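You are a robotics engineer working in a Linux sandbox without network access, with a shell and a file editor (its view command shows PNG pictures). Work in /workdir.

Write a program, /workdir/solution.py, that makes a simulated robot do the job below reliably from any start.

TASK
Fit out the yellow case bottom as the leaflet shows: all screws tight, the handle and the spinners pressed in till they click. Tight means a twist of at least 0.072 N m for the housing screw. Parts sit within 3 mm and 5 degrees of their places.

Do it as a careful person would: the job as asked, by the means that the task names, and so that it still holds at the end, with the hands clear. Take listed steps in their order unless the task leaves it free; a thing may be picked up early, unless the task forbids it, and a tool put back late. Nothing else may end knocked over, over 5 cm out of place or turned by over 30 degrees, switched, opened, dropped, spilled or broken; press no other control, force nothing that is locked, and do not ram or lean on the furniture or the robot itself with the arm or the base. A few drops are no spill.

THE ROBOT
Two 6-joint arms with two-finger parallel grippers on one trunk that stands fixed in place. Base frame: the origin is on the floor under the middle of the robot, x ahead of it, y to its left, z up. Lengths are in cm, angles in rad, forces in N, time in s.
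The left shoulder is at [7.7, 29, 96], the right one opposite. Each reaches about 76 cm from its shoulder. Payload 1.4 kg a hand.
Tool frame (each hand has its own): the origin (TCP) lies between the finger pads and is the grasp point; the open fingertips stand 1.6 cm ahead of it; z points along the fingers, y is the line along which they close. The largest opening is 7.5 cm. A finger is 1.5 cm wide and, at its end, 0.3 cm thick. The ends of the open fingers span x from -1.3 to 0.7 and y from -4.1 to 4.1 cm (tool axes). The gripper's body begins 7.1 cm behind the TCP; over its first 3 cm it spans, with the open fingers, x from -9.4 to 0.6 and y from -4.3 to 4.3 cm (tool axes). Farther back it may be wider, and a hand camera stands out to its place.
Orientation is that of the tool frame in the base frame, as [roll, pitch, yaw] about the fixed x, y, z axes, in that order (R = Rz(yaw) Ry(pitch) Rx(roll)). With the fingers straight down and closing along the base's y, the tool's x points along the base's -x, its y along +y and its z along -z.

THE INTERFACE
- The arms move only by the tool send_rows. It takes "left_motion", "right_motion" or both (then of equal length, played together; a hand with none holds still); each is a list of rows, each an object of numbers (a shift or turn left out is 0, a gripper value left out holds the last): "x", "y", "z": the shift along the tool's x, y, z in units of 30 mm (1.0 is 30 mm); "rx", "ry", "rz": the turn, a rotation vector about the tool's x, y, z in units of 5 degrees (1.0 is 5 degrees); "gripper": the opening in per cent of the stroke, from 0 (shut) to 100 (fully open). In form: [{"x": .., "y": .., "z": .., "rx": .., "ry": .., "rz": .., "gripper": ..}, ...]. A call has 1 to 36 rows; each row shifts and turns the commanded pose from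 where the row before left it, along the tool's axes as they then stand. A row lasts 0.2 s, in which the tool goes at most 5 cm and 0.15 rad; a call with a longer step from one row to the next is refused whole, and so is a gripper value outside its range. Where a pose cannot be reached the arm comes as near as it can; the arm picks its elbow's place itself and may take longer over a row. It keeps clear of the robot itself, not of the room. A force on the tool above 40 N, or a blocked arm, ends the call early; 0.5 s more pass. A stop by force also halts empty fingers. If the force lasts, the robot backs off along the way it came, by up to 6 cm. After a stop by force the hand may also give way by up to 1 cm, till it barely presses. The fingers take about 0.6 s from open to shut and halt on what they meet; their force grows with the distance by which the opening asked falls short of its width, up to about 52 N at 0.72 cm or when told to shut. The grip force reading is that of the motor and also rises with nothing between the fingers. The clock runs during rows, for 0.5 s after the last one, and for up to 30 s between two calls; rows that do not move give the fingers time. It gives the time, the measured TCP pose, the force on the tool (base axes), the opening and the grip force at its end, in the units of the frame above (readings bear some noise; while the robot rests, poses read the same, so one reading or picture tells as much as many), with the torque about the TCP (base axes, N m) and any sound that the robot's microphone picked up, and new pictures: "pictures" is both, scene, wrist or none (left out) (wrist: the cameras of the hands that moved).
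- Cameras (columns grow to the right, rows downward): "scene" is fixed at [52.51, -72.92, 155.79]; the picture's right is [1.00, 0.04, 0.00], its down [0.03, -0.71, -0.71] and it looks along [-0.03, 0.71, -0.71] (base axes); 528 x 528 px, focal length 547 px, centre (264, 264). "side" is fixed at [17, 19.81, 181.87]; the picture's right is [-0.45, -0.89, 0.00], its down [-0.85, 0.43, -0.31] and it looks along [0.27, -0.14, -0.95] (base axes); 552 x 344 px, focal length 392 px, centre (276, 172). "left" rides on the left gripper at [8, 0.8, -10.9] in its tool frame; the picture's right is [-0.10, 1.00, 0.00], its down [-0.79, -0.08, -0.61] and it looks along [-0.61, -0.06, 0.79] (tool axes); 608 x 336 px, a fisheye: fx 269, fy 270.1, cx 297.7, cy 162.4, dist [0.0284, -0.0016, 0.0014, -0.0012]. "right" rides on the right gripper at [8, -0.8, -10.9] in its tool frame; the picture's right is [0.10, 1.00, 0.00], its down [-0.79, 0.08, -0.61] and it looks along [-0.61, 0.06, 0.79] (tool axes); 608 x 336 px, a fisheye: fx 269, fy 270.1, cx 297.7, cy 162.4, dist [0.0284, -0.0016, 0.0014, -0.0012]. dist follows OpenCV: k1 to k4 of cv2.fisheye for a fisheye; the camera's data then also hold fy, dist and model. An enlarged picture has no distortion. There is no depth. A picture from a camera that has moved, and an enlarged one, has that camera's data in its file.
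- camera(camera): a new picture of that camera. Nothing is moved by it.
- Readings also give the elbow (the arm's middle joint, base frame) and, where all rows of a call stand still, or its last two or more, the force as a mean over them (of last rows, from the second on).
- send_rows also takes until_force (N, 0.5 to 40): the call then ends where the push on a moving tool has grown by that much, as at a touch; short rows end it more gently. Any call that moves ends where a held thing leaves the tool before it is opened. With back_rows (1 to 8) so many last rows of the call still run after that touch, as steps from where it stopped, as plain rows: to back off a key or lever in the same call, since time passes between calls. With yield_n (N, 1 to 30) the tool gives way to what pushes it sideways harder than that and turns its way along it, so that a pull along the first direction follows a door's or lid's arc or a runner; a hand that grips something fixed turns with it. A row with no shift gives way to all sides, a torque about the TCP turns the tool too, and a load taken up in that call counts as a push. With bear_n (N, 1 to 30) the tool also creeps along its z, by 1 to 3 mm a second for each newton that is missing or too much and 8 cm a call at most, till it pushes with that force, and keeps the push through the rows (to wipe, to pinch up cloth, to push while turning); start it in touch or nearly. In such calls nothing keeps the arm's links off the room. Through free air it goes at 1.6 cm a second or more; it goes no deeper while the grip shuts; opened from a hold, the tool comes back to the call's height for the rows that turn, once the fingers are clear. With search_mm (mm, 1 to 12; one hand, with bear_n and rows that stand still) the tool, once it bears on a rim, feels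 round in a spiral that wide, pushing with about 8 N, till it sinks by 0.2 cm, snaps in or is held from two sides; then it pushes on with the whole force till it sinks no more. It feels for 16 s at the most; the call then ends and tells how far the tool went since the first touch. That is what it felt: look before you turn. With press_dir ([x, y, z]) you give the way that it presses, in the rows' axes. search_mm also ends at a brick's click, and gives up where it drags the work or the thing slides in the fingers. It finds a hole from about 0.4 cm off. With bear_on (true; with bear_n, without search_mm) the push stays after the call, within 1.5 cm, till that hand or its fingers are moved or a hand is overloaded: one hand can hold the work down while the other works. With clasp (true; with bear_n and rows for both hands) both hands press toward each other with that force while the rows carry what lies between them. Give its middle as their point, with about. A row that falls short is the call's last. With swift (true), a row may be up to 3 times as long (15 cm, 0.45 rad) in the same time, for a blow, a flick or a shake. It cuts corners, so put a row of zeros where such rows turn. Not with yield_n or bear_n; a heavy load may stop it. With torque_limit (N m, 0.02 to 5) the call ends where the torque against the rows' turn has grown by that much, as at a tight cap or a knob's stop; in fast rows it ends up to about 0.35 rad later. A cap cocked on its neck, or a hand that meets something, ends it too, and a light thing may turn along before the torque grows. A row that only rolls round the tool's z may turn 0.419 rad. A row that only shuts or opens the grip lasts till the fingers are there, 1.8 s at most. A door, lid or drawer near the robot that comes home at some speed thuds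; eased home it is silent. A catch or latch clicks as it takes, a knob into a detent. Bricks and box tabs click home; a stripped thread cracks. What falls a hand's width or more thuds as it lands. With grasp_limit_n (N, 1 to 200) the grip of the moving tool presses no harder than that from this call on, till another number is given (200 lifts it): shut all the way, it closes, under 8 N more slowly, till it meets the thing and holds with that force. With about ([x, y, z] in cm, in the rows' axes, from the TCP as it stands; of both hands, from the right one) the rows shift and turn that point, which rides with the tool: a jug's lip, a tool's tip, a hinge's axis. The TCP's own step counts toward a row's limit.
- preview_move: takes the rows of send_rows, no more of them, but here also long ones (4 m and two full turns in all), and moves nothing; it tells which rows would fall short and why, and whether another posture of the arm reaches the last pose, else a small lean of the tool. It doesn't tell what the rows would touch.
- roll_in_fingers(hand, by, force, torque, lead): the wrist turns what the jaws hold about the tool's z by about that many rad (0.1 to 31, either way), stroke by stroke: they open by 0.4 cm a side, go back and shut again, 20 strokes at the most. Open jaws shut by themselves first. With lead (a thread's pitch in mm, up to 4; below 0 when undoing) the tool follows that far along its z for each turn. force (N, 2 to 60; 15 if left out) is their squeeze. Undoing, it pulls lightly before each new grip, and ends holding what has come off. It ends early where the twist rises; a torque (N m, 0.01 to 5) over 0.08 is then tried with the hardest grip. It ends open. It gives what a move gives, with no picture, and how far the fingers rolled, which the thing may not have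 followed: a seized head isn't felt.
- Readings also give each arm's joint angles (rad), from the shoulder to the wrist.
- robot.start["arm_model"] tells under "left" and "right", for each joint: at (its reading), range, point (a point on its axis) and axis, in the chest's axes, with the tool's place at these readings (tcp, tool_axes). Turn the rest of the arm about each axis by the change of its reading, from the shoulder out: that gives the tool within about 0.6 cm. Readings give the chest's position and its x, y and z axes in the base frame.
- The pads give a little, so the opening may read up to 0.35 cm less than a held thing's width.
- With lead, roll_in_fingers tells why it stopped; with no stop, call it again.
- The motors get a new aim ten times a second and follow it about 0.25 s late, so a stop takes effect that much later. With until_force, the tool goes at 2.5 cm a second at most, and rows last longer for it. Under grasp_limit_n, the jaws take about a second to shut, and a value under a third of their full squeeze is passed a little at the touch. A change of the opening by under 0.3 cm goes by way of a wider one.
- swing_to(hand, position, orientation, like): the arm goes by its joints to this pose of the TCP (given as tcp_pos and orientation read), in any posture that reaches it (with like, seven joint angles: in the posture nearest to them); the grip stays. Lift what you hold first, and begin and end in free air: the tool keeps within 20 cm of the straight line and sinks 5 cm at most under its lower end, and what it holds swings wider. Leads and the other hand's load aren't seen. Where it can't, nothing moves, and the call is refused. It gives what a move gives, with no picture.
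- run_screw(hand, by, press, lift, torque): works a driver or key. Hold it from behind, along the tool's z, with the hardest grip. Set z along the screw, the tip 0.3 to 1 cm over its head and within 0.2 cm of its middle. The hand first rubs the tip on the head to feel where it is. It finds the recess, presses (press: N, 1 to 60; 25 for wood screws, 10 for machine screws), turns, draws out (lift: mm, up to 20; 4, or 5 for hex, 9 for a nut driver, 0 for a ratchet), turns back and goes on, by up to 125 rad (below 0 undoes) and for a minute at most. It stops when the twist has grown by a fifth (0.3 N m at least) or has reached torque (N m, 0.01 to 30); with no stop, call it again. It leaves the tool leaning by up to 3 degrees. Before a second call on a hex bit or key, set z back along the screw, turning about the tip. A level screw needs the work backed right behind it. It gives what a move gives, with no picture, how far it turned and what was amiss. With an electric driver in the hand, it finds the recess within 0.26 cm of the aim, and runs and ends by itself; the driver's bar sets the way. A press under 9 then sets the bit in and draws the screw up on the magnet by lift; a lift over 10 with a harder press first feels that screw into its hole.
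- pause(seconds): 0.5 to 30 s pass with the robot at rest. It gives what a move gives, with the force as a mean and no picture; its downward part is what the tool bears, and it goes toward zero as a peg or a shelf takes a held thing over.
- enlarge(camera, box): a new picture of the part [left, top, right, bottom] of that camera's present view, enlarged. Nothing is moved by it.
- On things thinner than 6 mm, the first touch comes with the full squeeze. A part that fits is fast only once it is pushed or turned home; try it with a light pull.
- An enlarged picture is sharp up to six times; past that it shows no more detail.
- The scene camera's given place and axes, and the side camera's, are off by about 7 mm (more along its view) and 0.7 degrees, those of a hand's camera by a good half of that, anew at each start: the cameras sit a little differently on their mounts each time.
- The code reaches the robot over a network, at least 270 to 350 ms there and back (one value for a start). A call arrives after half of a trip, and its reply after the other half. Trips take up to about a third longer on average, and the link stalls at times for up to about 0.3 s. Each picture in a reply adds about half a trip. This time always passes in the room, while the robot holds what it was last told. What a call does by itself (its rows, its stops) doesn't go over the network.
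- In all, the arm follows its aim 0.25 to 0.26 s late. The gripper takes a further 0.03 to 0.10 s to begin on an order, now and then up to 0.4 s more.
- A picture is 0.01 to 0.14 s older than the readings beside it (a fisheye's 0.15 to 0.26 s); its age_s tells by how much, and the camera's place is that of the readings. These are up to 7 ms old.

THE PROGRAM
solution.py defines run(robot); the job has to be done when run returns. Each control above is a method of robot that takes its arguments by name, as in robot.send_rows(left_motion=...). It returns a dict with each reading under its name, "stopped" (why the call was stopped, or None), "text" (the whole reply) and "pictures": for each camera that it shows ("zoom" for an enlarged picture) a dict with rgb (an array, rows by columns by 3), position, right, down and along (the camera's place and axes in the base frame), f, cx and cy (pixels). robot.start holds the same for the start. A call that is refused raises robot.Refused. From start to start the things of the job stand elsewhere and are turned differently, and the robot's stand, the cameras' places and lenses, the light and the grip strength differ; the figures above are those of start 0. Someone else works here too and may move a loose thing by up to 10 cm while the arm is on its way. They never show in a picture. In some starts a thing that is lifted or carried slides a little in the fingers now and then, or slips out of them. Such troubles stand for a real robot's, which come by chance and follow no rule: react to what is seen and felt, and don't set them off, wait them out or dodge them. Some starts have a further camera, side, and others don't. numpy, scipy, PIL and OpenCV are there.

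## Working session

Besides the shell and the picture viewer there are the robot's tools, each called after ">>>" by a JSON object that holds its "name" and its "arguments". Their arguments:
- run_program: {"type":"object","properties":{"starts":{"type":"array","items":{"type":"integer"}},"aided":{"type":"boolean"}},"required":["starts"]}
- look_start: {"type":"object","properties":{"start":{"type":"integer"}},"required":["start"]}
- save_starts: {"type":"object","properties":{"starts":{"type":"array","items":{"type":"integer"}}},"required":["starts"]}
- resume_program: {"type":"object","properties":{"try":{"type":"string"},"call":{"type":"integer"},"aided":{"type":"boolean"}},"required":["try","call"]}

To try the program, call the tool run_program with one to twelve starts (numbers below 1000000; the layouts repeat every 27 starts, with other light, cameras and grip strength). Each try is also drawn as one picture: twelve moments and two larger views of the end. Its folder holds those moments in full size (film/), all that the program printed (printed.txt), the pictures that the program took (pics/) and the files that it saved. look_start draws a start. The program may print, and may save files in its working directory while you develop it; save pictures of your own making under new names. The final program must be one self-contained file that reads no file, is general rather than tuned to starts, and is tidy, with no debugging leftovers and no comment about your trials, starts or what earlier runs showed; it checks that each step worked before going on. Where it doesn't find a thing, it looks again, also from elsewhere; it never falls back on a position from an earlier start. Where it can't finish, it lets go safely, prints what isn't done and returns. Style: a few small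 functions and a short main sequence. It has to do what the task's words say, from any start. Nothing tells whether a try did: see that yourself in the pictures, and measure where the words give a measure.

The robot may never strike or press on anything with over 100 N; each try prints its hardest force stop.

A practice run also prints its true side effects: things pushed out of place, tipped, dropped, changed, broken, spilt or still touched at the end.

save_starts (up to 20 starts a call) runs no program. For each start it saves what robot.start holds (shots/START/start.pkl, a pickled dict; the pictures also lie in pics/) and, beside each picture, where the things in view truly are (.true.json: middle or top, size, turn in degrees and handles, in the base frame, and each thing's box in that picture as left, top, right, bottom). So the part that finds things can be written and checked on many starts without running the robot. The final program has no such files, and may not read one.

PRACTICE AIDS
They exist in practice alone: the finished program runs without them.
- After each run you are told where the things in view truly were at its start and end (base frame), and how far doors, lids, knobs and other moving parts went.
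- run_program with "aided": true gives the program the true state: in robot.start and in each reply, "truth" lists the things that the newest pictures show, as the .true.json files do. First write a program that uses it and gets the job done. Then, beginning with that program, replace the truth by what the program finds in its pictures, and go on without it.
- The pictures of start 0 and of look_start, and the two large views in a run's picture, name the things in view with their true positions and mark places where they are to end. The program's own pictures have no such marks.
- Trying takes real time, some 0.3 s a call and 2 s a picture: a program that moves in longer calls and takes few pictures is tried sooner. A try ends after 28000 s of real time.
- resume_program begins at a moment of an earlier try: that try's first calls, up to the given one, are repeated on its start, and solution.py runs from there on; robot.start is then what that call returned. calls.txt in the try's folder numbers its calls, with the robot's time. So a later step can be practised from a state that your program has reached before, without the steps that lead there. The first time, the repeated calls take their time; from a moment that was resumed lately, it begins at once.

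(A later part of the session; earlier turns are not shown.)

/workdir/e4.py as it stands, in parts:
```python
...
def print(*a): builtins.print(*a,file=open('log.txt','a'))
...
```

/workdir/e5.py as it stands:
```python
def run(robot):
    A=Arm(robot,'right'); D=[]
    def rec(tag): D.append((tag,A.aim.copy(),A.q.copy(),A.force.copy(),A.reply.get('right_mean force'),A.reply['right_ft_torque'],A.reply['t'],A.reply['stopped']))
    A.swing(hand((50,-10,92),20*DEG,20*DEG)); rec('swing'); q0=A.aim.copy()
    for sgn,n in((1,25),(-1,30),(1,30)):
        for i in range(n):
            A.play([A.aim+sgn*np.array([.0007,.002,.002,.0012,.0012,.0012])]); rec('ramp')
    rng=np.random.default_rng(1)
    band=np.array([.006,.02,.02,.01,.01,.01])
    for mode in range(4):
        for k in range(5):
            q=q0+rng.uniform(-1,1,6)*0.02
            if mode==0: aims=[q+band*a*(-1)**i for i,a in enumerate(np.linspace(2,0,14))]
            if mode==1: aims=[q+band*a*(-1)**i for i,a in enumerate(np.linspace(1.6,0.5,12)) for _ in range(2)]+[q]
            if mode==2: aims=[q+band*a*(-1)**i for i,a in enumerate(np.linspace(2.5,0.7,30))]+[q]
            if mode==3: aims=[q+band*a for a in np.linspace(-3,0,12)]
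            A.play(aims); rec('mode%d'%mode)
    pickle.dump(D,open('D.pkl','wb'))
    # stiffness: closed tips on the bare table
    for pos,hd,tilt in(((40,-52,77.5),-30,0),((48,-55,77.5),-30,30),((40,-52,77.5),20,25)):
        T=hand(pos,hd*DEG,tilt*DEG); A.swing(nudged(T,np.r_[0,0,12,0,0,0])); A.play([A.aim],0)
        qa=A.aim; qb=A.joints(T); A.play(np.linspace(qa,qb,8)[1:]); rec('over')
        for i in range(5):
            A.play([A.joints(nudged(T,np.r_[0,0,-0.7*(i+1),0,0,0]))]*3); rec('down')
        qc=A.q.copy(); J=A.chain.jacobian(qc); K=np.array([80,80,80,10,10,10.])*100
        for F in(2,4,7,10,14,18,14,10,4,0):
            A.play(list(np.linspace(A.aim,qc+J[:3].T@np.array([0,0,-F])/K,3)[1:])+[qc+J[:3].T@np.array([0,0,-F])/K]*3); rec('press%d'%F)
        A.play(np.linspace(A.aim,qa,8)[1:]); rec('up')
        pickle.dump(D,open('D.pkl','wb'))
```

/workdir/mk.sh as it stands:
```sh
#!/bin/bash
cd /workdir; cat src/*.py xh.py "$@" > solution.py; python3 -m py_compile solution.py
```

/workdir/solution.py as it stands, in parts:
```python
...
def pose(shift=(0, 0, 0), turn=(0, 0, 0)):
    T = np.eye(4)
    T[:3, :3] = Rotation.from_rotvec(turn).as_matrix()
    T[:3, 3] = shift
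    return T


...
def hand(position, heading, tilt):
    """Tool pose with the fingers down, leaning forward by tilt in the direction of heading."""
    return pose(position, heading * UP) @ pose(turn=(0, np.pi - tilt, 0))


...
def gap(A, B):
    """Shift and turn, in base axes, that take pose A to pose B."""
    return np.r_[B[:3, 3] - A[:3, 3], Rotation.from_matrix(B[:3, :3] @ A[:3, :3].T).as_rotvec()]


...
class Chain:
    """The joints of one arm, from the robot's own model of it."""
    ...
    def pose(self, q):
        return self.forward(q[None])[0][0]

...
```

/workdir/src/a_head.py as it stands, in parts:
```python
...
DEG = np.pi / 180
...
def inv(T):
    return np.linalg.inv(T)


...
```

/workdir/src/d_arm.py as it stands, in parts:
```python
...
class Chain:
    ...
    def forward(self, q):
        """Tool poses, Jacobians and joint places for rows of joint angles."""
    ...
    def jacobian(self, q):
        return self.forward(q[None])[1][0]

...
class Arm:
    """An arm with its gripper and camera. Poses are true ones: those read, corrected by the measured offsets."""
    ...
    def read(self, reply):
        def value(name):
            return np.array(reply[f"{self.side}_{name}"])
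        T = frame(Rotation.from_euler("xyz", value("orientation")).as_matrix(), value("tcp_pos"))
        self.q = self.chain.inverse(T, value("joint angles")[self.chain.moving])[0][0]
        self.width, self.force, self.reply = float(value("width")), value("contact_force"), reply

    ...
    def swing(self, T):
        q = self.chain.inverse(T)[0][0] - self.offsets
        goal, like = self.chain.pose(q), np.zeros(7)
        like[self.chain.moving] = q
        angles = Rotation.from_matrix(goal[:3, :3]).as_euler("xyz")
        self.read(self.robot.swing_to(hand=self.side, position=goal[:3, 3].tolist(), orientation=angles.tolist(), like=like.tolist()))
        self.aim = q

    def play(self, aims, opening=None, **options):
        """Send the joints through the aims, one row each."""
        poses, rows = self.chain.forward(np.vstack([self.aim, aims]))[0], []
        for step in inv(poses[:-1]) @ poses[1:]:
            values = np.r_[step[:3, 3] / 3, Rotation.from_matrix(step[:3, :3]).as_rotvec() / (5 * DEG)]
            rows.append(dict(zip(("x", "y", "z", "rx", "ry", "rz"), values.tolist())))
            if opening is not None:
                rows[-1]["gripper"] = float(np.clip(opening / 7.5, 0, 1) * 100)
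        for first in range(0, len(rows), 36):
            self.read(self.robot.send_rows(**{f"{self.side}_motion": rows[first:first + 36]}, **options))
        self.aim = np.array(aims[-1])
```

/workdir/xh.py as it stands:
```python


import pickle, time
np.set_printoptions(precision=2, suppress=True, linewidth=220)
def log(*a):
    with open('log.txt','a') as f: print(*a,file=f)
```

>>> {"name": "run_program", "arguments": {"starts": [0,3], "aided": true}}

```text
start 0: the program crashed; ended at 89 s after 87 calls; force stops 0; side effects: none; picture: runs/008_start0/film.png
truly, at the start (base frame, cm): case bottom middle [54.6, 3.3, 76.6], turned -92.0 degrees; swivel bush middle [46.1, -20.1, 75.2], turned -87.0 degrees; swivel bush middle [46.3, -24.1, 75.2], turned -87.0 degrees; wheel housing middle [50.6, 28.9, 75.1], turned -95.0 degrees; wheel housing middle [49.1, 40.1, 75.1], turned 83.0 degrees; swivel bush middle [46.5, -28.1, 75.2], turned -87.0 degrees; wheel housing middle [61.0, 26.5, 75.1], turned -86.0 degrees; swivel bush middle [46.8, -32.1, 75.2], turned -87.0 degrees; wheel housing middle [66.4, 37.5, 75.1], turned 74.0 degrees; housing screw middle [36.6, -26.3, 75.2], turned -73.0 degrees; twin spinner middle [59.4, -24.4, 78.3], turned -121.0 degrees; housing screw middle [37.7, -30.1, 75.2], turned -73.0 degrees; twin spinner middle [54.7, -32.1, 78.3], turned -121.0 degrees; housing screw middle [38.9, -33.9, 75.2], turned -73.0 degrees; twin spinner middle [67.1, -29.1, 78.3], turned -121.0 degrees; housing screw middle [40.0, -37.8, 75.2], turned -73.0 degrees
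truly, at the end (base frame, cm): case bottom middle [54.6, 3.3, 76.6], turned -92.0 degrees; swivel bush middle [46.1, -20.1, 75.2], turned -87.0 degrees; swivel bush middle [46.3, -24.1, 75.2], turned -87.0 degrees; wheel housing middle [50.6, 28.9, 75.1], turned -95.0 degrees; wheel housing middle [49.1, 40.1, 75.1], turned 83.0 degrees; swivel bush middle [46.5, -28.1, 75.2], turned -87.0 degrees; wheel housing middle [61.0, 26.5, 75.1], turned -86.0 degrees; swivel bush middle [46.8, -32.1, 75.2], turned -87.0 degrees; wheel housing middle [66.4, 37.5, 75.1], turned 74.0 degrees; housing screw middle [36.6, -26.3, 75.2], turned -73.0 degrees; twin spinner middle [59.4, -24.4, 78.3], turned -121.0 degrees; housing screw middle [37.7, -30.1, 75.2], turned -73.0 degrees; twin spinner middle [54.7, -32.1, 78.3], turned -121.0 degrees; housing screw middle [38.9, -33.9, 75.2], turned -73.0 degrees; twin spinner middle [67.1, -29.1, 78.3], turned -121.0 degrees; housing screw middle [40.0, -37.8, 75.2], turned -73.0 degrees
Traceback (most recent call last):
  File "solution.py", line 414, in run
    A.play(aims); rec('mode%d'%mode)
    ~~~~~~^^^^^^
  File "solution.py", line 390, in play
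    self.read(self.robot.send_rows(**{f"{self.side}_motion": rows[first:first + 36]}, **options))
              ~~~~~~~~~~~~~~~~~~~~^^^^^^^^^^^^^^^^^^^^^^^^^^^^^^^^^^^^^^^^^^^^^^^^^^^^^^^^^^^^^^
Refused: row 2 steps farther than a row can; nothing moved

start 3: the program crashed; ended at 97 s after 87 calls; force stops 0; side effects: none; picture: runs/008_start3/film.png
truly, at the start (base frame, cm): case bottom middle [55.2, 2.4, 76.6], turned -83.0 degrees; swivel bush middle [47.0, -21.2, 75.2], turned -90.0 degrees; swivel bush middle [47.0, -25.2, 75.2], turned -90.0 degrees; wheel housing middle [51.7, 29.5, 75.1], turned -98.0 degrees; wheel housing middle [52.8, 40.4, 75.1], turned 94.0 degrees; swivel bush middle [47.0, -29.2, 75.2], turned -90.0 degrees; wheel housing middle [62.0, 29.2, 75.1], turned -84.0 degrees; swivel bush middle [47.0, -33.2, 75.2], turned -90.0 degrees; wheel housing middle [74.8, 30.0, 75.1], turned 100.0 degrees; housing screw middle [39.7, -21.9, 75.2], turned -101.0 degrees; twin spinner middle [58.6, -25.0, 78.3], turned -123.0 degrees; housing screw middle [38.9, -25.8, 75.2], turned -101.0 degrees; twin spinner middle [53.7, -32.6, 78.3], turned -123.0 degrees; housing screw middle [38.2, -29.7, 75.2], turned -101.0 degrees; twin spinner middle [66.2, -29.8, 78.3], turned -123.0 degrees; housing screw middle [37.4, -33.6, 75.2], turned -101.0 degrees
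truly, at the end (base frame, cm): case bottom middle [55.2, 2.4, 76.6], turned -83.0 degrees; swivel bush middle [47.0, -21.2, 75.2], turned -90.0 degrees; swivel bush middle [47.0, -25.2, 75.2], turned -90.0 degrees; wheel housing middle [51.7, 29.5, 75.1], turned -98.0 degrees; wheel housing middle [52.8, 40.4, 75.1], turned 94.0 degrees; swivel bush middle [47.0, -29.2, 75.2], turned -90.0 degrees; wheel housing middle [62.0, 29.2, 75.1], turned -84.0 degrees; swivel bush middle [47.0, -33.2, 75.2], turned -90.0 degrees; wheel housing middle [74.8, 30.0, 75.1], turned 100.0 degrees; housing screw middle [39.7, -21.9, 75.2], turned -101.0 degrees; twin spinner middle [58.6, -25.0, 78.3], turned -123.0 degrees; housing screw middle [38.9, -25.8, 75.2], turned -101.0 degrees; twin spinner middle [53.7, -32.6, 78.3], turned -123.0 degrees; housing screw middle [38.2, -29.7, 75.2], turned -101.0 degrees; twin spinner middle [66.2, -29.8, 78.3], turned -123.0 degrees; housing screw middle [37.4, -33.6, 75.2], turned -101.0 degrees
Traceback (most recent call last):
  File "solution.py", line 414, in run
    A.play(aims); rec('mode%d'%mode)
    ~~~~~~^^^^^^
  File "solution.py", line 390, in play
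    self.read(self.robot.send_rows(**{f"{self.side}_motion": rows[first:first + 36]}, **options))
              ~~~~~~~~~~~~~~~~~~~~^^^^^^^^^^^^^^^^^^^^^^^^^^^^^^^^^^^^^^^^^^^^^^^^^^^^^^^^^^^^^^
Refused: row 2 steps farther than a row can; nothing moved
```

```bash
cd /workdir && python3 - <<'E'
s=open('/workdir/src/d_arm.py').read()
a=s.index('    def play(')
s=s[:a]+'''    def play(self, aims, opening=None, pace=1.0, **options):
        """Send the joints through the aims, one row each, or more where a step is too long for the pace."""
        path = [self.aim]
        for aim in aims:
            move = self.chain.jacobian((path[-1] + aim) / 2) @ (aim - path[-1])
            size = max(np.linalg.norm(move[:3]) / 4, np.linalg.norm(move[3:]) / 0.13, np.abs(aim - path[-1]).max() / 0.2)
            path += list(np.linspace(path[-1], aim, int(size / pace) + 2)[1:])
        poses, rows = self.chain.forward(np.array(path))[0], []
        for step in inv(poses[:-1]) @ poses[1:]:
            values = np.r_[step[:3, 3] / 3, Rotation.from_matrix(step[:3, :3]).as_rotvec() / (5 * DEG)]
            rows.append(dict(zip(("x", "y", "z", "rx", "ry", "rz"), values.tolist())))
            if opening is not None:
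                rows[-1]["gripper"] = float(np.clip(opening / 7.5, 0, 1) * 100)
        for first in range(0, len(rows), 36):
            self.read(self.robot.send_rows(**{f"{self.side}_motion": rows[first:first + 36]}, **options))
        self.aim = path[-1]
'''
open('/workdir/src/d_arm.py','w').write(s)
E
sed -i 's/band=np.array(\[.006,.02,.02,.01,.01,.01\])/band=np.array([.006,.02,-.02,.01,.01,.01])/' e5.py; ./mk.sh e5.py
```

```text
(no output)
```

>>> {"name": "run_program", "arguments": {"starts": [0,3], "aided": true}}

```text
start 0: the program ran to its end; ended at 283 s after 163 calls; force stops 0; side effects: none; picture: runs/009_start0/film.png
truly, at the start (base frame, cm): case bottom middle [54.6, 3.3, 76.6], turned -92.0 degrees; swivel bush middle [46.1, -20.1, 75.2], turned -87.0 degrees; swivel bush middle [46.3, -24.1, 75.2], turned -87.0 degrees; wheel housing middle [50.6, 28.9, 75.1], turned -95.0 degrees; wheel housing middle [49.1, 40.1, 75.1], turned 83.0 degrees; swivel bush middle [46.5, -28.1, 75.2], turned -87.0 degrees; wheel housing middle [61.0, 26.5, 75.1], turned -86.0 degrees; swivel bush middle [46.8, -32.1, 75.2], turned -87.0 degrees; wheel housing middle [66.4, 37.5, 75.1], turned 74.0 degrees; housing screw middle [36.6, -26.3, 75.2], turned -73.0 degrees; twin spinner middle [59.4, -24.4, 78.3], turned -121.0 degrees; housing screw middle [37.7, -30.1, 75.2], turned -73.0 degrees; twin spinner middle [54.7, -32.1, 78.3], turned -121.0 degrees; housing screw middle [38.9, -33.9, 75.2], turned -73.0 degrees; twin spinner middle [67.1, -29.1, 78.3], turned -121.0 degrees; housing screw middle [40.0, -37.8, 75.2], turned -73.0 degrees
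truly, at the end (base frame, cm): case bottom middle [54.6, 3.3, 76.6], turned -92.0 degrees; swivel bush middle [46.1, -20.1, 75.2], turned -87.0 degrees; swivel bush middle [46.3, -24.1, 75.2], turned -87.0 degrees; wheel housing middle [50.6, 28.9, 75.1], turned -95.0 degrees; wheel housing middle [49.1, 40.1, 75.1], turned 83.0 degrees; swivel bush middle [46.5, -28.1, 75.2], turned -87.0 degrees; wheel housing middle [61.0, 26.5, 75.1], turned -86.0 degrees; swivel bush middle [46.8, -32.1, 75.2], turned -87.0 degrees; wheel housing middle [66.4, 37.5, 75.1], turned 74.0 degrees; housing screw middle [36.6, -26.3, 75.2], turned -73.0 degrees; twin spinner middle [59.4, -24.4, 78.3], turned -121.0 degrees; housing screw middle [37.7, -30.1, 75.2], turned -73.0 degrees; twin spinner middle [54.7, -32.1, 78.3], turned -121.0 degrees; housing screw middle [38.9, -33.9, 75.2], turned -73.0 degrees; twin spinner middle [67.1, -29.1, 78.3], turned -121.0 degrees; housing screw middle [40.0, -37.8, 75.2], turned -73.0 degrees

start 3: the program ran to its end; ended at 298 s after 163 calls; force stops 0; side effects: none; picture: runs/009_start3/film.png
truly, at the start (base frame, cm): case bottom middle [55.2, 2.4, 76.6], turned -83.0 degrees; swivel bush middle [47.0, -21.2, 75.2], turned -90.0 degrees; swivel bush middle [47.0, -25.2, 75.2], turned -90.0 degrees; wheel housing middle [51.7, 29.5, 75.1], turned -98.0 degrees; wheel housing middle [52.8, 40.4, 75.1], turned 94.0 degrees; swivel bush middle [47.0, -29.2, 75.2], turned -90.0 degrees; wheel housing middle [62.0, 29.2, 75.1], turned -84.0 degrees; swivel bush middle [47.0, -33.2, 75.2], turned -90.0 degrees; wheel housing middle [74.8, 30.0, 75.1], turned 100.0 degrees; housing screw middle [39.7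, -21.9, 75.2], turned -101.0 degrees; twin spinner middle [58.6, -25.0, 78.3], turned -123.0 degrees; housing screw middle [38.9, -25.8, 75.2], turned -101.0 degrees; twin spinner middle [53.7, -32.6, 78.3], turned -123.0 degrees; housing screw middle [38.2, -29.7, 75.2], turned -101.0 degrees; twin spinner middle [66.2, -29.8, 78.3], turned -123.0 degrees; housing screw middle [37.4, -33.6, 75.2], turned -101.0 degrees
truly, at the end (base frame, cm): case bottom middle [55.2, 2.4, 76.6], turned -83.0 degrees; swivel bush middle [47.0, -21.2, 75.2], turned -90.0 degrees; swivel bush middle [47.0, -25.2, 75.2], turned -90.0 degrees; wheel housing middle [51.7, 29.5, 75.1], turned -98.0 degrees; wheel housing middle [52.8, 40.4, 75.1], turned 94.0 degrees; swivel bush middle [47.0, -29.2, 75.2], turned -90.0 degrees; wheel housing middle [62.0, 29.2, 75.1], turned -84.0 degrees; swivel bush middle [47.0, -33.2, 75.2], turned -90.0 degrees; wheel housing middle [74.8, 30.0, 75.1], turned 100.0 degrees; housing screw middle [39.7, -21.9, 75.2], turned -101.0 degrees; twin spinner middle [58.6, -25.0, 78.3], turned -123.0 degrees; housing screw middle [38.9, -25.8, 75.2], turned -101.0 degrees; twin spinner middle [53.7, -32.6, 78.3], turned -123.0 degrees; housing screw middle [38.2, -29.7, 75.2], turned -101.0 degrees; twin spinner middle [66.2, -29.8, 78.3], turned -123.0 degrees; housing screw middle [37.4, -33.6, 75.2], turned -101.0 degrees
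```

```bash
cd /workdir && cat > plot.py <<'E'
import numpy as np, cv2
COL=[(0,0,220),(0,150,0),(220,0,0),(0,150,200),(180,0,180),(150,150,0),(0,0,0)]
def plot(series,title='',w=420,h=330,lines=True):
    im=np.full((h,w,3),255,np.uint8); X=np.concatenate([s[0] for s in series]); Y=np.concatenate([s[1] for s in series])
    x0,x1,y0,y1=X.min(),X.max()+1e-9,Y.min(),Y.max()+1e-9
    f=lambda x,y:(int(45+(x-x0)/(x1-x0)*(w-55)),int(h-25-(y-y0)/(y1-y0)*(h-50)))
    for v in np.linspace(0,1,5):
        x=x0+v*(x1-x0); y=y0+v*(y1-y0)
        cv2.line(im,f(x,y0),f(x,y1),(225,225,225)); cv2.line(im,f(x0,y),f(x1,y),(225,225,225))
        cv2.putText(im,'%.3g'%x,(f(x,y0)[0]-15,h-8),0,0.38,(0,0,0)); cv2.putText(im,'%.3g'%y,(2,f(x0,y)[1]+4),0,0.38,(0,0,0))
    for k,(x,y) in enumerate(series):
        P=[f(a,b) for a,b in zip(x,y)]
        if lines: cv2.polylines(im,[np.array(P)],False,COL[k%7],1,cv2.LINE_AA)
        for p in P: cv2.circle(im,p,2,COL[k%7],-1)
    cv2.putText(im,title,(60,15),0,0.5,(0,0,0)); return im
def tile(ims,cols,out):
    h=max(i.shape[0] for i in ims); w=max(i.shape[1] for i in ims)
    M=np.zeros(((len(ims)+cols-1)//cols*h,cols*w,3),np.uint8)
    for k,i in enumerate(ims): M[k//cols*h:k//cols*h+i.shape[0],k%cols*w:k%cols*w+i.shape[1]]=i
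    cv2.imwrite(out,M)
E
cat > t13.py <<'E'
exec(open('solution.py').read())
from plot import *
S=[[] for _ in range(6)]
for s in(0,3):
    D=pickle.load(open(f'runs/009_start{s}/D.pkl','rb')); ch=Chain(pickle.load(open(f'shots/{s}/start.pkl','rb')),'right')
    q0=D[0][1]; R=[d for d in D if d[0] in('swing','ramp')]
    for j in range(6): S[j].append((np.array([d[1][j]-q0[j] for d in R])*1e3,np.array([d[2][j]-q0[j] for d in R])*1e3))
    for m in range(4):
        E=np.array([d[2]-d[1] for d in D if d[0]=='mode%d'%m])*1e3; P=np.array([gap(ch.pose(d[1]),ch.pose(d[2]))[:3] for d in D if d[0]=='mode%d'%m])
        print(s,m,E.mean(0),E.std(0),P.mean(0),P.std(0))
    if s==0:
      for d in D:
        if d[0][:4] in('over','down','pres','up'):
            J=ch.jacobian(d[2]); F=np.array(d[4] if d[4] is not None else d[3]); tau=J.T@np.r_[F,np.array(d[5])*100]/100
            print(d[0],ch.pose(d[2])[:3,3],ch.pose(d[1])[:3,3],'F',F,'dq',(d[2]-d[1])*1e3,'tau',tau)
tile([plot(S[j],'joint %d'%j) for j in range(6)],3,'/tmp/a.png')
E
python3 t13.py
```

```text
0 0 [ 0.37  4.23  1.49 -0.41 -0.52 -1.03] [1.1  1.77 1.84 2.87 2.38 1.68] [-0.05  0.   -0.24] [0.04 0.04 0.08]
0 1 [-0.78  5.27 -0.85  0.96 -2.32 -2.92] [1.25 1.92 4.5  3.07 1.8  2.17] [-0.02 -0.02 -0.22] [0.08 0.08 0.12]
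0 2 [ 0.26  2.66  4.29 -0.45 -0.44 -0.28] [1.42 1.07 3.9  2.31 1.08 2.03] [-0.1  -0.03 -0.25] [0.06 0.07 0.09]
0 3 [ -2.61 -14.17   9.77  -3.2  -10.06  -6.16] [2.   3.41 5.46 4.25 2.25 3.24] [-0.11 -0.03  0.38] [0.07 0.09 0.08]
over [ 40.16 -52.46  78.13] [ 40.  -52.   77.5] F [ 0.2 -0.2  1. ] dq [ -2.96 -13.14  -5.86   2.48  11.91   4.04] tau [ 0.01 -0.42 -0.27 -0.01  0.02 -0.03]
down [ 40.   -52.37  77.44] [ 40.  -52.   76.8] F [-0.19 -0.37  0.71] dq [ -3.14 -16.69   1.12   3.05  12.08   3.85] tau [-0.18 -0.3  -0.16  0.01  0.11 -0.01]
down [ 40.04 -52.37  76.71] [ 40.  -52.   76.1] F [ 0.31 -0.75  0.8 ] dq [ -2.69 -17.19   3.08  -0.39  12.     4.31] tau [-0.2  -0.46 -0.4  -0.14  0.07 -0.01]
down [ 40.11 -52.4   76.05] [ 40.  -52.   75.4] F [-0.11 -0.1   0.18] dq [ -2.41 -15.66  -1.67   2.82  12.     4.59] tau [-0.08 -0.04  0.01  0.04  0.04  0.01]
down [ 40.09 -52.42  75.61] [ 40.  -52.   74.7] F [-0.88 -0.09  4.06] dq [ -3.02 -21.59  -1.95   9.03  12.     3.97] tau [-0.27 -1.41 -0.45  0.35  0.13  0.01]
down [ 40.1  -52.42  75.57] [ 40. -52.  74.] F [-2.52  0.46  5.64] dq [ -2.9  -35.42  -5.03  25.95  12.     4.09] tau [-0.38 -1.65 -0.09  0.85  0.16 -0.07]
press2 [ 40.05 -52.48  75.66] [ 39.96 -52.32  75.08] F [-0.9  0.5  1.6] dq [ -1.91 -11.83  -4.41  10.17   0.76  -0.02] tau [-0.02 -0.42  0.08  0.31  0.03 -0.01]
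press4 [ 40.07 -52.48  75.64] [ 39.82 -52.21  74.59] F [ 0.53 -0.33  4.25] dq [ -1.48 -20.57  -9.86  18.25   1.49  -1.7 ] tau [ 0.03 -1.71 -0.92  0.09  0.02 -0.02]
press7 [ 40.05 -52.47  75.57] [ 39.6  -52.05  73.87] F [-0.67 -0.04  6.74] dq [ -1.54 -34.49 -14.61  27.82   2.63  -1.92] tau [-0.15 -2.53 -1.04  0.38  0.1  -0.03]
press10 [ 40.05 -52.44  75.54] [ 39.37 -51.87  73.15] F [ 1.42 -1.41 11.11] dq [ -0.98 -49.02 -20.    38.62   3.77  -1.53] tau [-0.19 -4.62 -2.61  0.07  0.12  0.  ]
press14 [ 40.04 -52.46  75.51] [ 39.04 -51.63  72.19] F [-0.15 -0.08 14.16] dq [ -1.1  -67.75 -28.87  54.03   6.28  -1.88] tau [-0.05 -5.44 -2.47  0.62  0.05 -0.02]
press18 [ 40.03 -52.44  75.47] [ 38.69 -51.38  71.25] F [-0.03  0.11 17.48] dq [ -0.45 -85.18 -39.46  71.87   8.88  -1.45] tau [ 0.09 -6.66 -2.98  0.84  0.05 -0.07]
press14 [ 40.03 -52.47  75.52] [ 39.04 -51.63  72.19] F [-0.15 -0.14 13.34] dq [ -1.22 -68.06 -28.71  54.17   7.3   -0.  ] tau [-0.06 -5.1  -2.3   0.61  0.07 -0.04]
press10 [ 40.07 -52.44  75.56] [ 39.37 -51.87  73.15] F [ 0.3  -0.27  9.76] dq [ -0.36 -48.85 -21.22  39.65   4.78  -0.92] tau [ 0.02 -3.81 -1.83  0.36  0.03 -0.05]
press4 [ 40.06 -52.47  75.6 ] [ 39.82 -52.21  74.59] F [-0.4   0.14  4.75] dq [ -1.05 -20.28  -8.58  16.65   2.5   -1.27] tau [-0.03 -1.75 -0.69  0.3   0.04 -0.02]
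press0 [ 40.08 -52.48  75.69] [ 40.1  -52.42  75.57] F [ 0.01 -0.03  0.05] dq [-0.99 -1.91 -1.73  3.58  0.99 -0.99] tau [ 0.01 -0.01 -0.    0.01  0.04 -0.02]
up [ 39.63 -51.96  88.51] [ 40.  -52.   89.5] F [-0.6  0.6 -1.5] dq [ -0.54   8.07  28.78 -20.24   9.32   2.46] tau [ 0.07  0.61  0.5   0.1  -0.05  0.01]
over [ 47.95 -55.41  78.3 ] [ 48.  -55.   77.5] F [ 0.6 -0.3  1. ] dq [ -6.33 -18.99   1.81   4.72   2.18  -7.07] tau [ 0.05 -0.55 -0.5  -0.2   0.   -0.03]
down [ 47.96 -55.38  77.47] [ 48.  -55.   76.8] F [-0.44 -0.13  0.32] dq [ -5.61 -15.63   1.02   4.14   2.58  -6.48] tau [-0.18 -0.06  0.05  0.07  0.09 -0.02]
down [ 48.05 -55.35  76.83] [ 48.  -55.   76.1] F [-0.11 -0.11  0.77] dq [ -4.37 -15.94  -0.93   5.41   2.2   -5.4 ] tau [-0.06 -0.3  -0.15 -0.    0.03 -0.02]
down [ 48.13 -55.4   76.18] [ 48.  -55.   75.4] F [-0.23  0.07  0.71] dq [ -4.4  -14.61  -6.02   9.18   2.18  -5.43] tau [ 0.   -0.25 -0.07  0.03  0.02 -0.05]
down [ 48.17 -55.43  75.58] [ 48.  -55.   74.7] F [-0.66  0.26  1.04] dq [ -4.54 -17.38  -4.46   7.39   2.06  -5.51] tau [-0.06 -0.34 -0.02  0.08  0.04 -0.02]
down [ 48.21 -55.42  75.54] [ 48. -55.  74.] F [-2.72  0.88  5.12] dq [ -3.88 -32.94  -7.46  25.94   2.39  -4.95] tau [-0.31 -1.78 -0.3   0.27  0.11 -0.04]
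press2 [ 48.17 -55.47  75.59] [ 47.43 -54.95  74.65] F [0.16 0.07 3.94] dq [ -1.04 -12.79  -8.1  -14.06   0.47  -0.95] tau [ 0.05 -1.87 -1.14 -0.34 -0.02  0.02]
press4 [ 48.13 -55.46  75.53] [ 46.63 -54.47  73.8 ] F [-0.87  0.24  5.4 ] dq [ -1.31 -23.88 -13.97 -32.04   0.34  -1.22] tau [-0.11 -2.35 -1.16 -0.24  0.01 -0.  ]
press7 [ 48.03 -55.49  75.47] [ 45.39 -53.72  72.58] F [-0.27 -0.06  5.89] dq [ -2.82 -41.28 -22.97 -57.52   0.6   -0.89] tau [-0.08 -2.78 -1.62 -0.49  0.   -0.01]
press10 [ 48.   -55.43  75.41] [ 44.13 -52.96  71.44] F [-0.95  0.2   9.59] dq [ -2.21 -58.3  -32.75 -82.62  -0.09  -2.17] tau [-0.13 -4.4  -2.4  -0.67  0.01 -0.03]
press14 [ 47.88 -55.39  75.32] [ 42.41 -51.92  70.05] F [ 0.14 -0.07 14.37] dq [  -2.23  -82.    -43.4  -117.16    1.93   -0.57] tau [-0.   -6.84 -4.13 -1.29  0.01  0.01]
press18 [ 47.74 -55.38  75.19] [ 40.64 -50.86  68.79] F [-1.27  0.47 18.14] dq [  -3.45 -104.74  -53.87 -152.81    2.35   -0.01] tau [-0.09 -8.31 -4.6  -1.28  0.03 -0.05]
press14 [ 47.86 -55.37  75.31] [ 42.41 -51.92  70.05] F [-1.78  0.44 14.83] dq [  -2.47  -83.51  -39.06 -121.97    0.78   -0.76] tau [-0.29 -6.66 -3.51 -0.9   0.12 -0.02]
press10 [ 48.   -55.44  75.42] [ 44.13 -52.96  71.44] F [-1.48  0.89 11.01] dq [ -1.69 -60.31 -27.56 -89.84   2.09  -1.67] tau [ 0.03 -4.85 -2.44 -0.56 -0.03 -0.02]
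press4 [ 48.12 -55.47  75.52] [ 46.63 -54.47  73.8 ] F [-1.13  0.55  3.16] dq [ -1.63 -24.69 -11.   -36.19   0.13  -1.48] tau [-0.06 -1.28 -0.45 -0.02  0.03 -0.01]
press0 [ 48.18 -55.47  75.62] [ 48.21 -55.42  75.54] F [-0.89  0.22  0.65] dq [-0.43 -3.36  3.88 -3.56  1.7  -2.05] tau [-0.14 -0.11  0.17  0.16  0.03  0.01]
up [ 47.74 -55.04  88.49] [ 48.  -55.   89.5] F [-0.3 -0.3 -0.6] dq [-2.13 17.9   6.51 -4.86  2.84 -3.76] tau [-0.21  0.28  0.22  0.07  0.11 -0.03]
over [ 40.27 -52.26  78.08] [ 40.  -52.   77.5] F [ 0.7 -0.1  0.9] dq [  2.76 -10.56  -9.63   7.89  10.1    3.57] tau [ 0.09 -0.4  -0.4  -0.13 -0.07  0.03]
down [ 40.21 -52.27  77.46] [ 40.  -52.   76.8] F [0.15 0.38 0.52] dq [  1.99 -12.66 -10.71  13.62  10.84   3.78] tau [ 0.14 -0.15 -0.05  0.03 -0.03  0.03]
down [ 40.26 -52.28  76.76] [ 40.  -52.   76.1] F [ 0.35 -0.3   0.85] dq [  1.82 -12.39 -10.97  12.41   9.19   4.06] tau [-0.03 -0.4  -0.36 -0.12 -0.   -0.  ]
down [ 40.18 -52.21  76.  ] [ 40.  -52.   75.4] F [-0.04  0.35  0.92] dq [  2.05 -14.36  -4.32   7.66   9.25   4.3 ] tau [ 0.1  -0.24 -0.04  0.09 -0.05  0.04]
down [ 40.23 -52.23  75.65] [ 40.  -52.   74.7] F [-1.14  0.92  4.94] dq [  2.77 -23.12  -6.63  17.45  10.1    3.58] tau [ 0.04 -1.57 -0.46  0.21 -0.13  0.09]
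down [ 40.23 -52.23  75.61] [ 40. -52.  74.] F [-2.99  1.42  8.57] dq [  2.77 -40.82  -9.    37.53  10.1    3.58] tau [-0.18 -2.62 -0.55  0.49 -0.07  0.1 ]
press2 [ 40.21 -52.25  75.67] [ 39.69 -51.93  75.08] F [ 0.18 -0.03  3.88] dq [ -0.72 -11.31  -5.81  -5.54  -4.77  -0.86] tau [-0.   -1.54 -0.94 -0.19 -0.06  0.01]
press4 [ 40.19 -52.25  75.63] [ 39.14 -51.62  74.56] F [-0.15  0.12  4.61] dq [ -1.02 -20.4  -10.38 -14.66  -9.43  -1.3 ] tau [-0.   -1.75 -0.96 -0.14 -0.11  0.01]
press7 [ 40.18 -52.2   75.6 ] [ 38.31 -51.16  73.81] F [ 0.45 -0.59  5.55] dq [  0.59 -34.74 -17.92 -26.45 -14.28  -0.29] tau [-0.11 -2.27 -1.52 -0.36 -0.06 -0.03]
press10 [ 40.12 -52.24  75.56] [ 37.47 -50.68  73.1 ] F [ 0.14 -0.02  9.76] dq [ -0.67 -47.8  -27.53 -35.6  -20.47  -2.51] tau [-0.01 -3.78 -2.21 -0.38 -0.22  0.02]
press14 [ 40.04 -52.2   75.51] [ 36.33 -50.03  72.2 ] F [-0.45  0.22 12.92] dq [ -0.35 -66.73 -37.64 -49.57 -27.81  -1.64] tau [-0.   -4.93 -2.72 -0.41 -0.29 -0.02]
press18 [ 40.01 -52.16  75.46] [ 35.16 -49.37  71.37] F [-0.48 -0.53 18.01] dq [  0.75 -85.64 -47.41 -65.82 -35.09  -1.2 ] tau [-0.29 -6.91 -3.95 -0.63 -0.29 -0.02]
press14 [ 40.07 -52.16  75.51] [ 36.33 -50.03  72.2 ] F [-1.15  0.56 15.21] dq [  0.48 -66.81 -37.31 -50.04 -28.91  -2.61] tau [-0.06 -5.62 -2.87 -0.26 -0.28  0.02]
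press10 [ 40.12 -52.23  75.57] [ 37.47 -50.68  73.1 ] F [-0.05 -0.16 11.51] dq [ -0.22 -48.75 -26.15 -37.03 -19.76  -1.76] tau [-0.08 -4.48 -2.61 -0.46 -0.2  -0.02]
press4 [ 40.2  -52.2   75.64] [ 39.14 -51.62  74.56] F [-0.64 -0.07  3.71] dq [  0.53 -21.06  -9.85 -14.45  -8.23   0.06] tau [-0.14 -1.37 -0.66 -0.06 -0.07 -0.02]
press0 [ 40.25 -52.22  75.69] [ 40.23 -52.23  75.61] F [-0.58  0.42  1.59] dq [-0.31 -2.07 -0.04  1.67 -2.21 -1.91] tau [ 0.05 -0.44 -0.03  0.14 -0.03 -0.01]
up [ 39.83 -51.78  88.56] [ 40.  -52.   89.5] F [-0.2  0.4 -1.7] dq [  4.22  16.29  12.18 -10.69   6.64   7.27] tau [ 0.1   0.64  0.55  0.11  0.03 -0.01]
3 0 [-0.9   4.46  0.64 -0.85 -1.19 -2.07] [1.31 1.61 3.2  4.59 0.67 1.78] [ 0.   -0.04 -0.22] [0.06 0.07 0.06]
3 1 [-1.27  3.85 -2.59  0.77 -1.42 -1.22] [1.66 1.98 6.34 3.23 2.39 1.49] [ 0.04 -0.03 -0.1 ] [0.08 0.06 0.19]
3 2 [ 0.36  0.03  9.55 -3.22  0.33 -0.94] [1.1  2.23 3.75 2.38 0.97 0.85] [-0.14 -0.06 -0.27] [0.05 0.05 0.07]
3 3 [ -2.14 -14.78  12.14  -4.1   -9.4   -7.4 ] [1.89 2.65 4.06 2.81 1.9  1.72] [-0.14 -0.04  0.34] [0.06 0.08 0.09]
```

View /tmp/a.png

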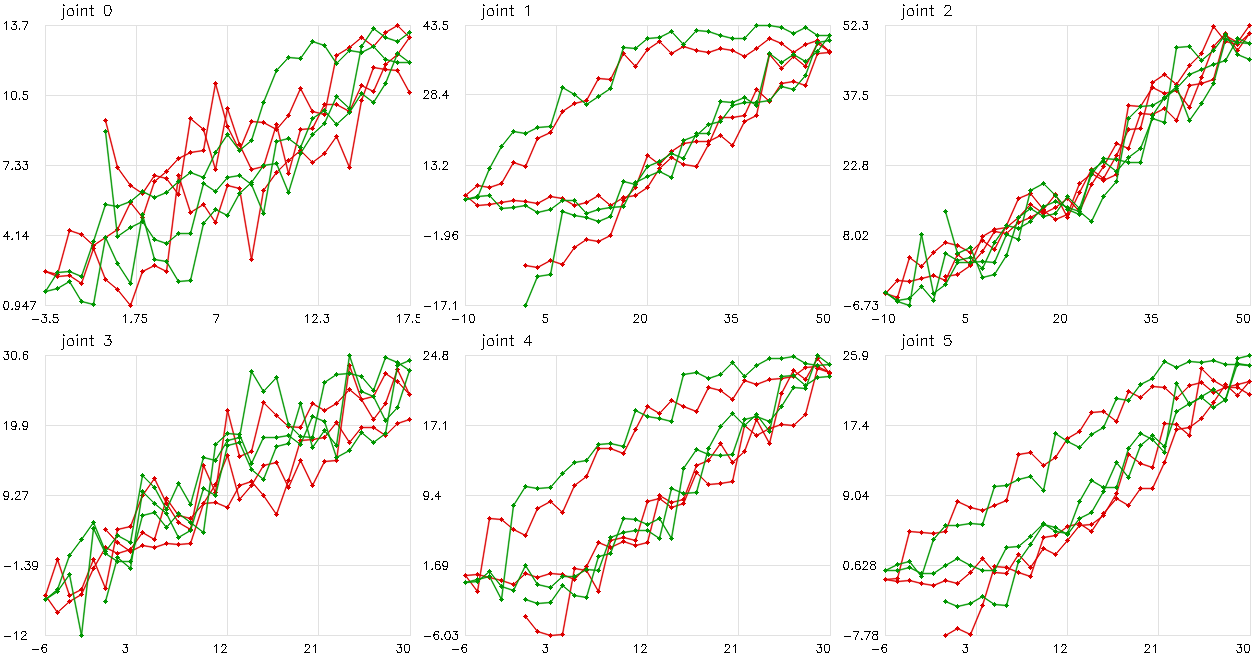

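```bash
cd /workdir && cat > e6.py <<'E'
def run(robot):
    A=Arm(robot,'right'); D=[]
    def rec(tag): D.append((tag,A.aim.copy(),A.q.copy(),np.array(A.reply['right_joint angles'])[A.chain.moving],A.reply['right_tcp_pos'],A.reply['t']))
    A.swing(hand((50,-10,92),20*DEG,20*DEG)); rec('swing'); q0=A.aim.copy()
    for i in range(5): A.read(robot.pause(seconds=0.7)); rec('pause')
    for i in range(8): A.play([A.aim]); rec('zero')
    for i in range(5): A.play([A.aim]*5); rec('zero5')
    for i in range(10): A.play([A.aim+np.array([0,0,0,0,0,1e-4])]); rec('tiny5')
    for i in range(10): A.play([A.aim+np.array([0,0,0,0,0,3e-3])]); rec('roll')
    for i in range(14): A.play([A.aim+np.array([0,0,0,0,2e-3,0])]); rec('j4')
    for i in range(14): A.play([A.aim+np.array([1e-3,0,0,0,0,0])]); rec('j0')
    for i in range(14): A.play([A.aim+np.array([0,0,0,2e-3,0,0])]); rec('j3')
    for i in range(14): A.play([A.aim+np.array([0,0,3e-3,0,0,0])]); rec('j2')
    for i in range(14): A.play(list(np.linspace(A.aim,A.aim+np.array([1e-3,0,3e-3,2e-3,0,0]),6)[1:])); rec('slow')
    for i in range(6): A.play([A.aim]*3,opening=(1,2)[i%2]); rec('grip')
    pickle.dump(D,open('D.pkl','wb'))
E
./mk.sh e6.py
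```

```text
(no output)
```

>>> {"name": "run_program", "arguments": {"starts": [0], "aided": true}}

```text
start 0: the program ran to its end; ended at 138 s after 115 calls; force stops 0; side effects: none; picture: runs/010_start0/film.png
truly, at the start (base frame, cm): case bottom middle [54.6, 3.3, 76.6], turned -92.0 degrees; swivel bush middle [46.1, -20.1, 75.2], turned -87.0 degrees; swivel bush middle [46.3, -24.1, 75.2], turned -87.0 degrees; wheel housing middle [50.6, 28.9, 75.1], turned -95.0 degrees; wheel housing middle [49.1, 40.1, 75.1], turned 83.0 degrees; swivel bush middle [46.5, -28.1, 75.2], turned -87.0 degrees; wheel housing middle [61.0, 26.5, 75.1], turned -86.0 degrees; swivel bush middle [46.8, -32.1, 75.2], turned -87.0 degrees; wheel housing middle [66.4, 37.5, 75.1], turned 74.0 degrees; housing screw middle [36.6, -26.3, 75.2], turned -73.0 degrees; twin spinner middle [59.4, -24.4, 78.3], turned -121.0 degrees; housing screw middle [37.7, -30.1, 75.2], turned -73.0 degrees; twin spinner middle [54.7, -32.1, 78.3], turned -121.0 degrees; housing screw middle [38.9, -33.9, 75.2], turned -73.0 degrees; twin spinner middle [67.1, -29.1, 78.3], turned -121.0 degrees; housing screw middle [40.0, -37.8, 75.2], turned -73.0 degrees
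truly, at the end (base frame, cm): case bottom middle [54.6, 3.3, 76.6], turned -92.0 degrees; swivel bush middle [46.1, -20.1, 75.2], turned -87.0 degrees; swivel bush middle [46.3, -24.1, 75.2], turned -87.0 degrees; wheel housing middle [50.6, 28.9, 75.1], turned -95.0 degrees; wheel housing middle [49.1, 40.1, 75.1], turned 83.0 degrees; swivel bush middle [46.5, -28.1, 75.2], turned -87.0 degrees; wheel housing middle [61.0, 26.5, 75.1], turned -86.0 degrees; swivel bush middle [46.8, -32.1, 75.2], turned -87.0 degrees; wheel housing middle [66.4, 37.5, 75.1], turned 74.0 degrees; housing screw middle [36.6, -26.3, 75.2], turned -73.0 degrees; twin spinner middle [59.4, -24.4, 78.3], turned -121.0 degrees; housing screw middle [37.7, -30.1, 75.2], turned -73.0 degrees; twin spinner middle [54.7, -32.1, 78.3], turned -121.0 degrees; housing screw middle [38.9, -33.9, 75.2], turned -73.0 degrees; twin spinner middle [67.1, -29.1, 78.3], turned -121.0 degrees; housing screw middle [40.0, -37.8, 75.2], turned -73.0 degrees
```

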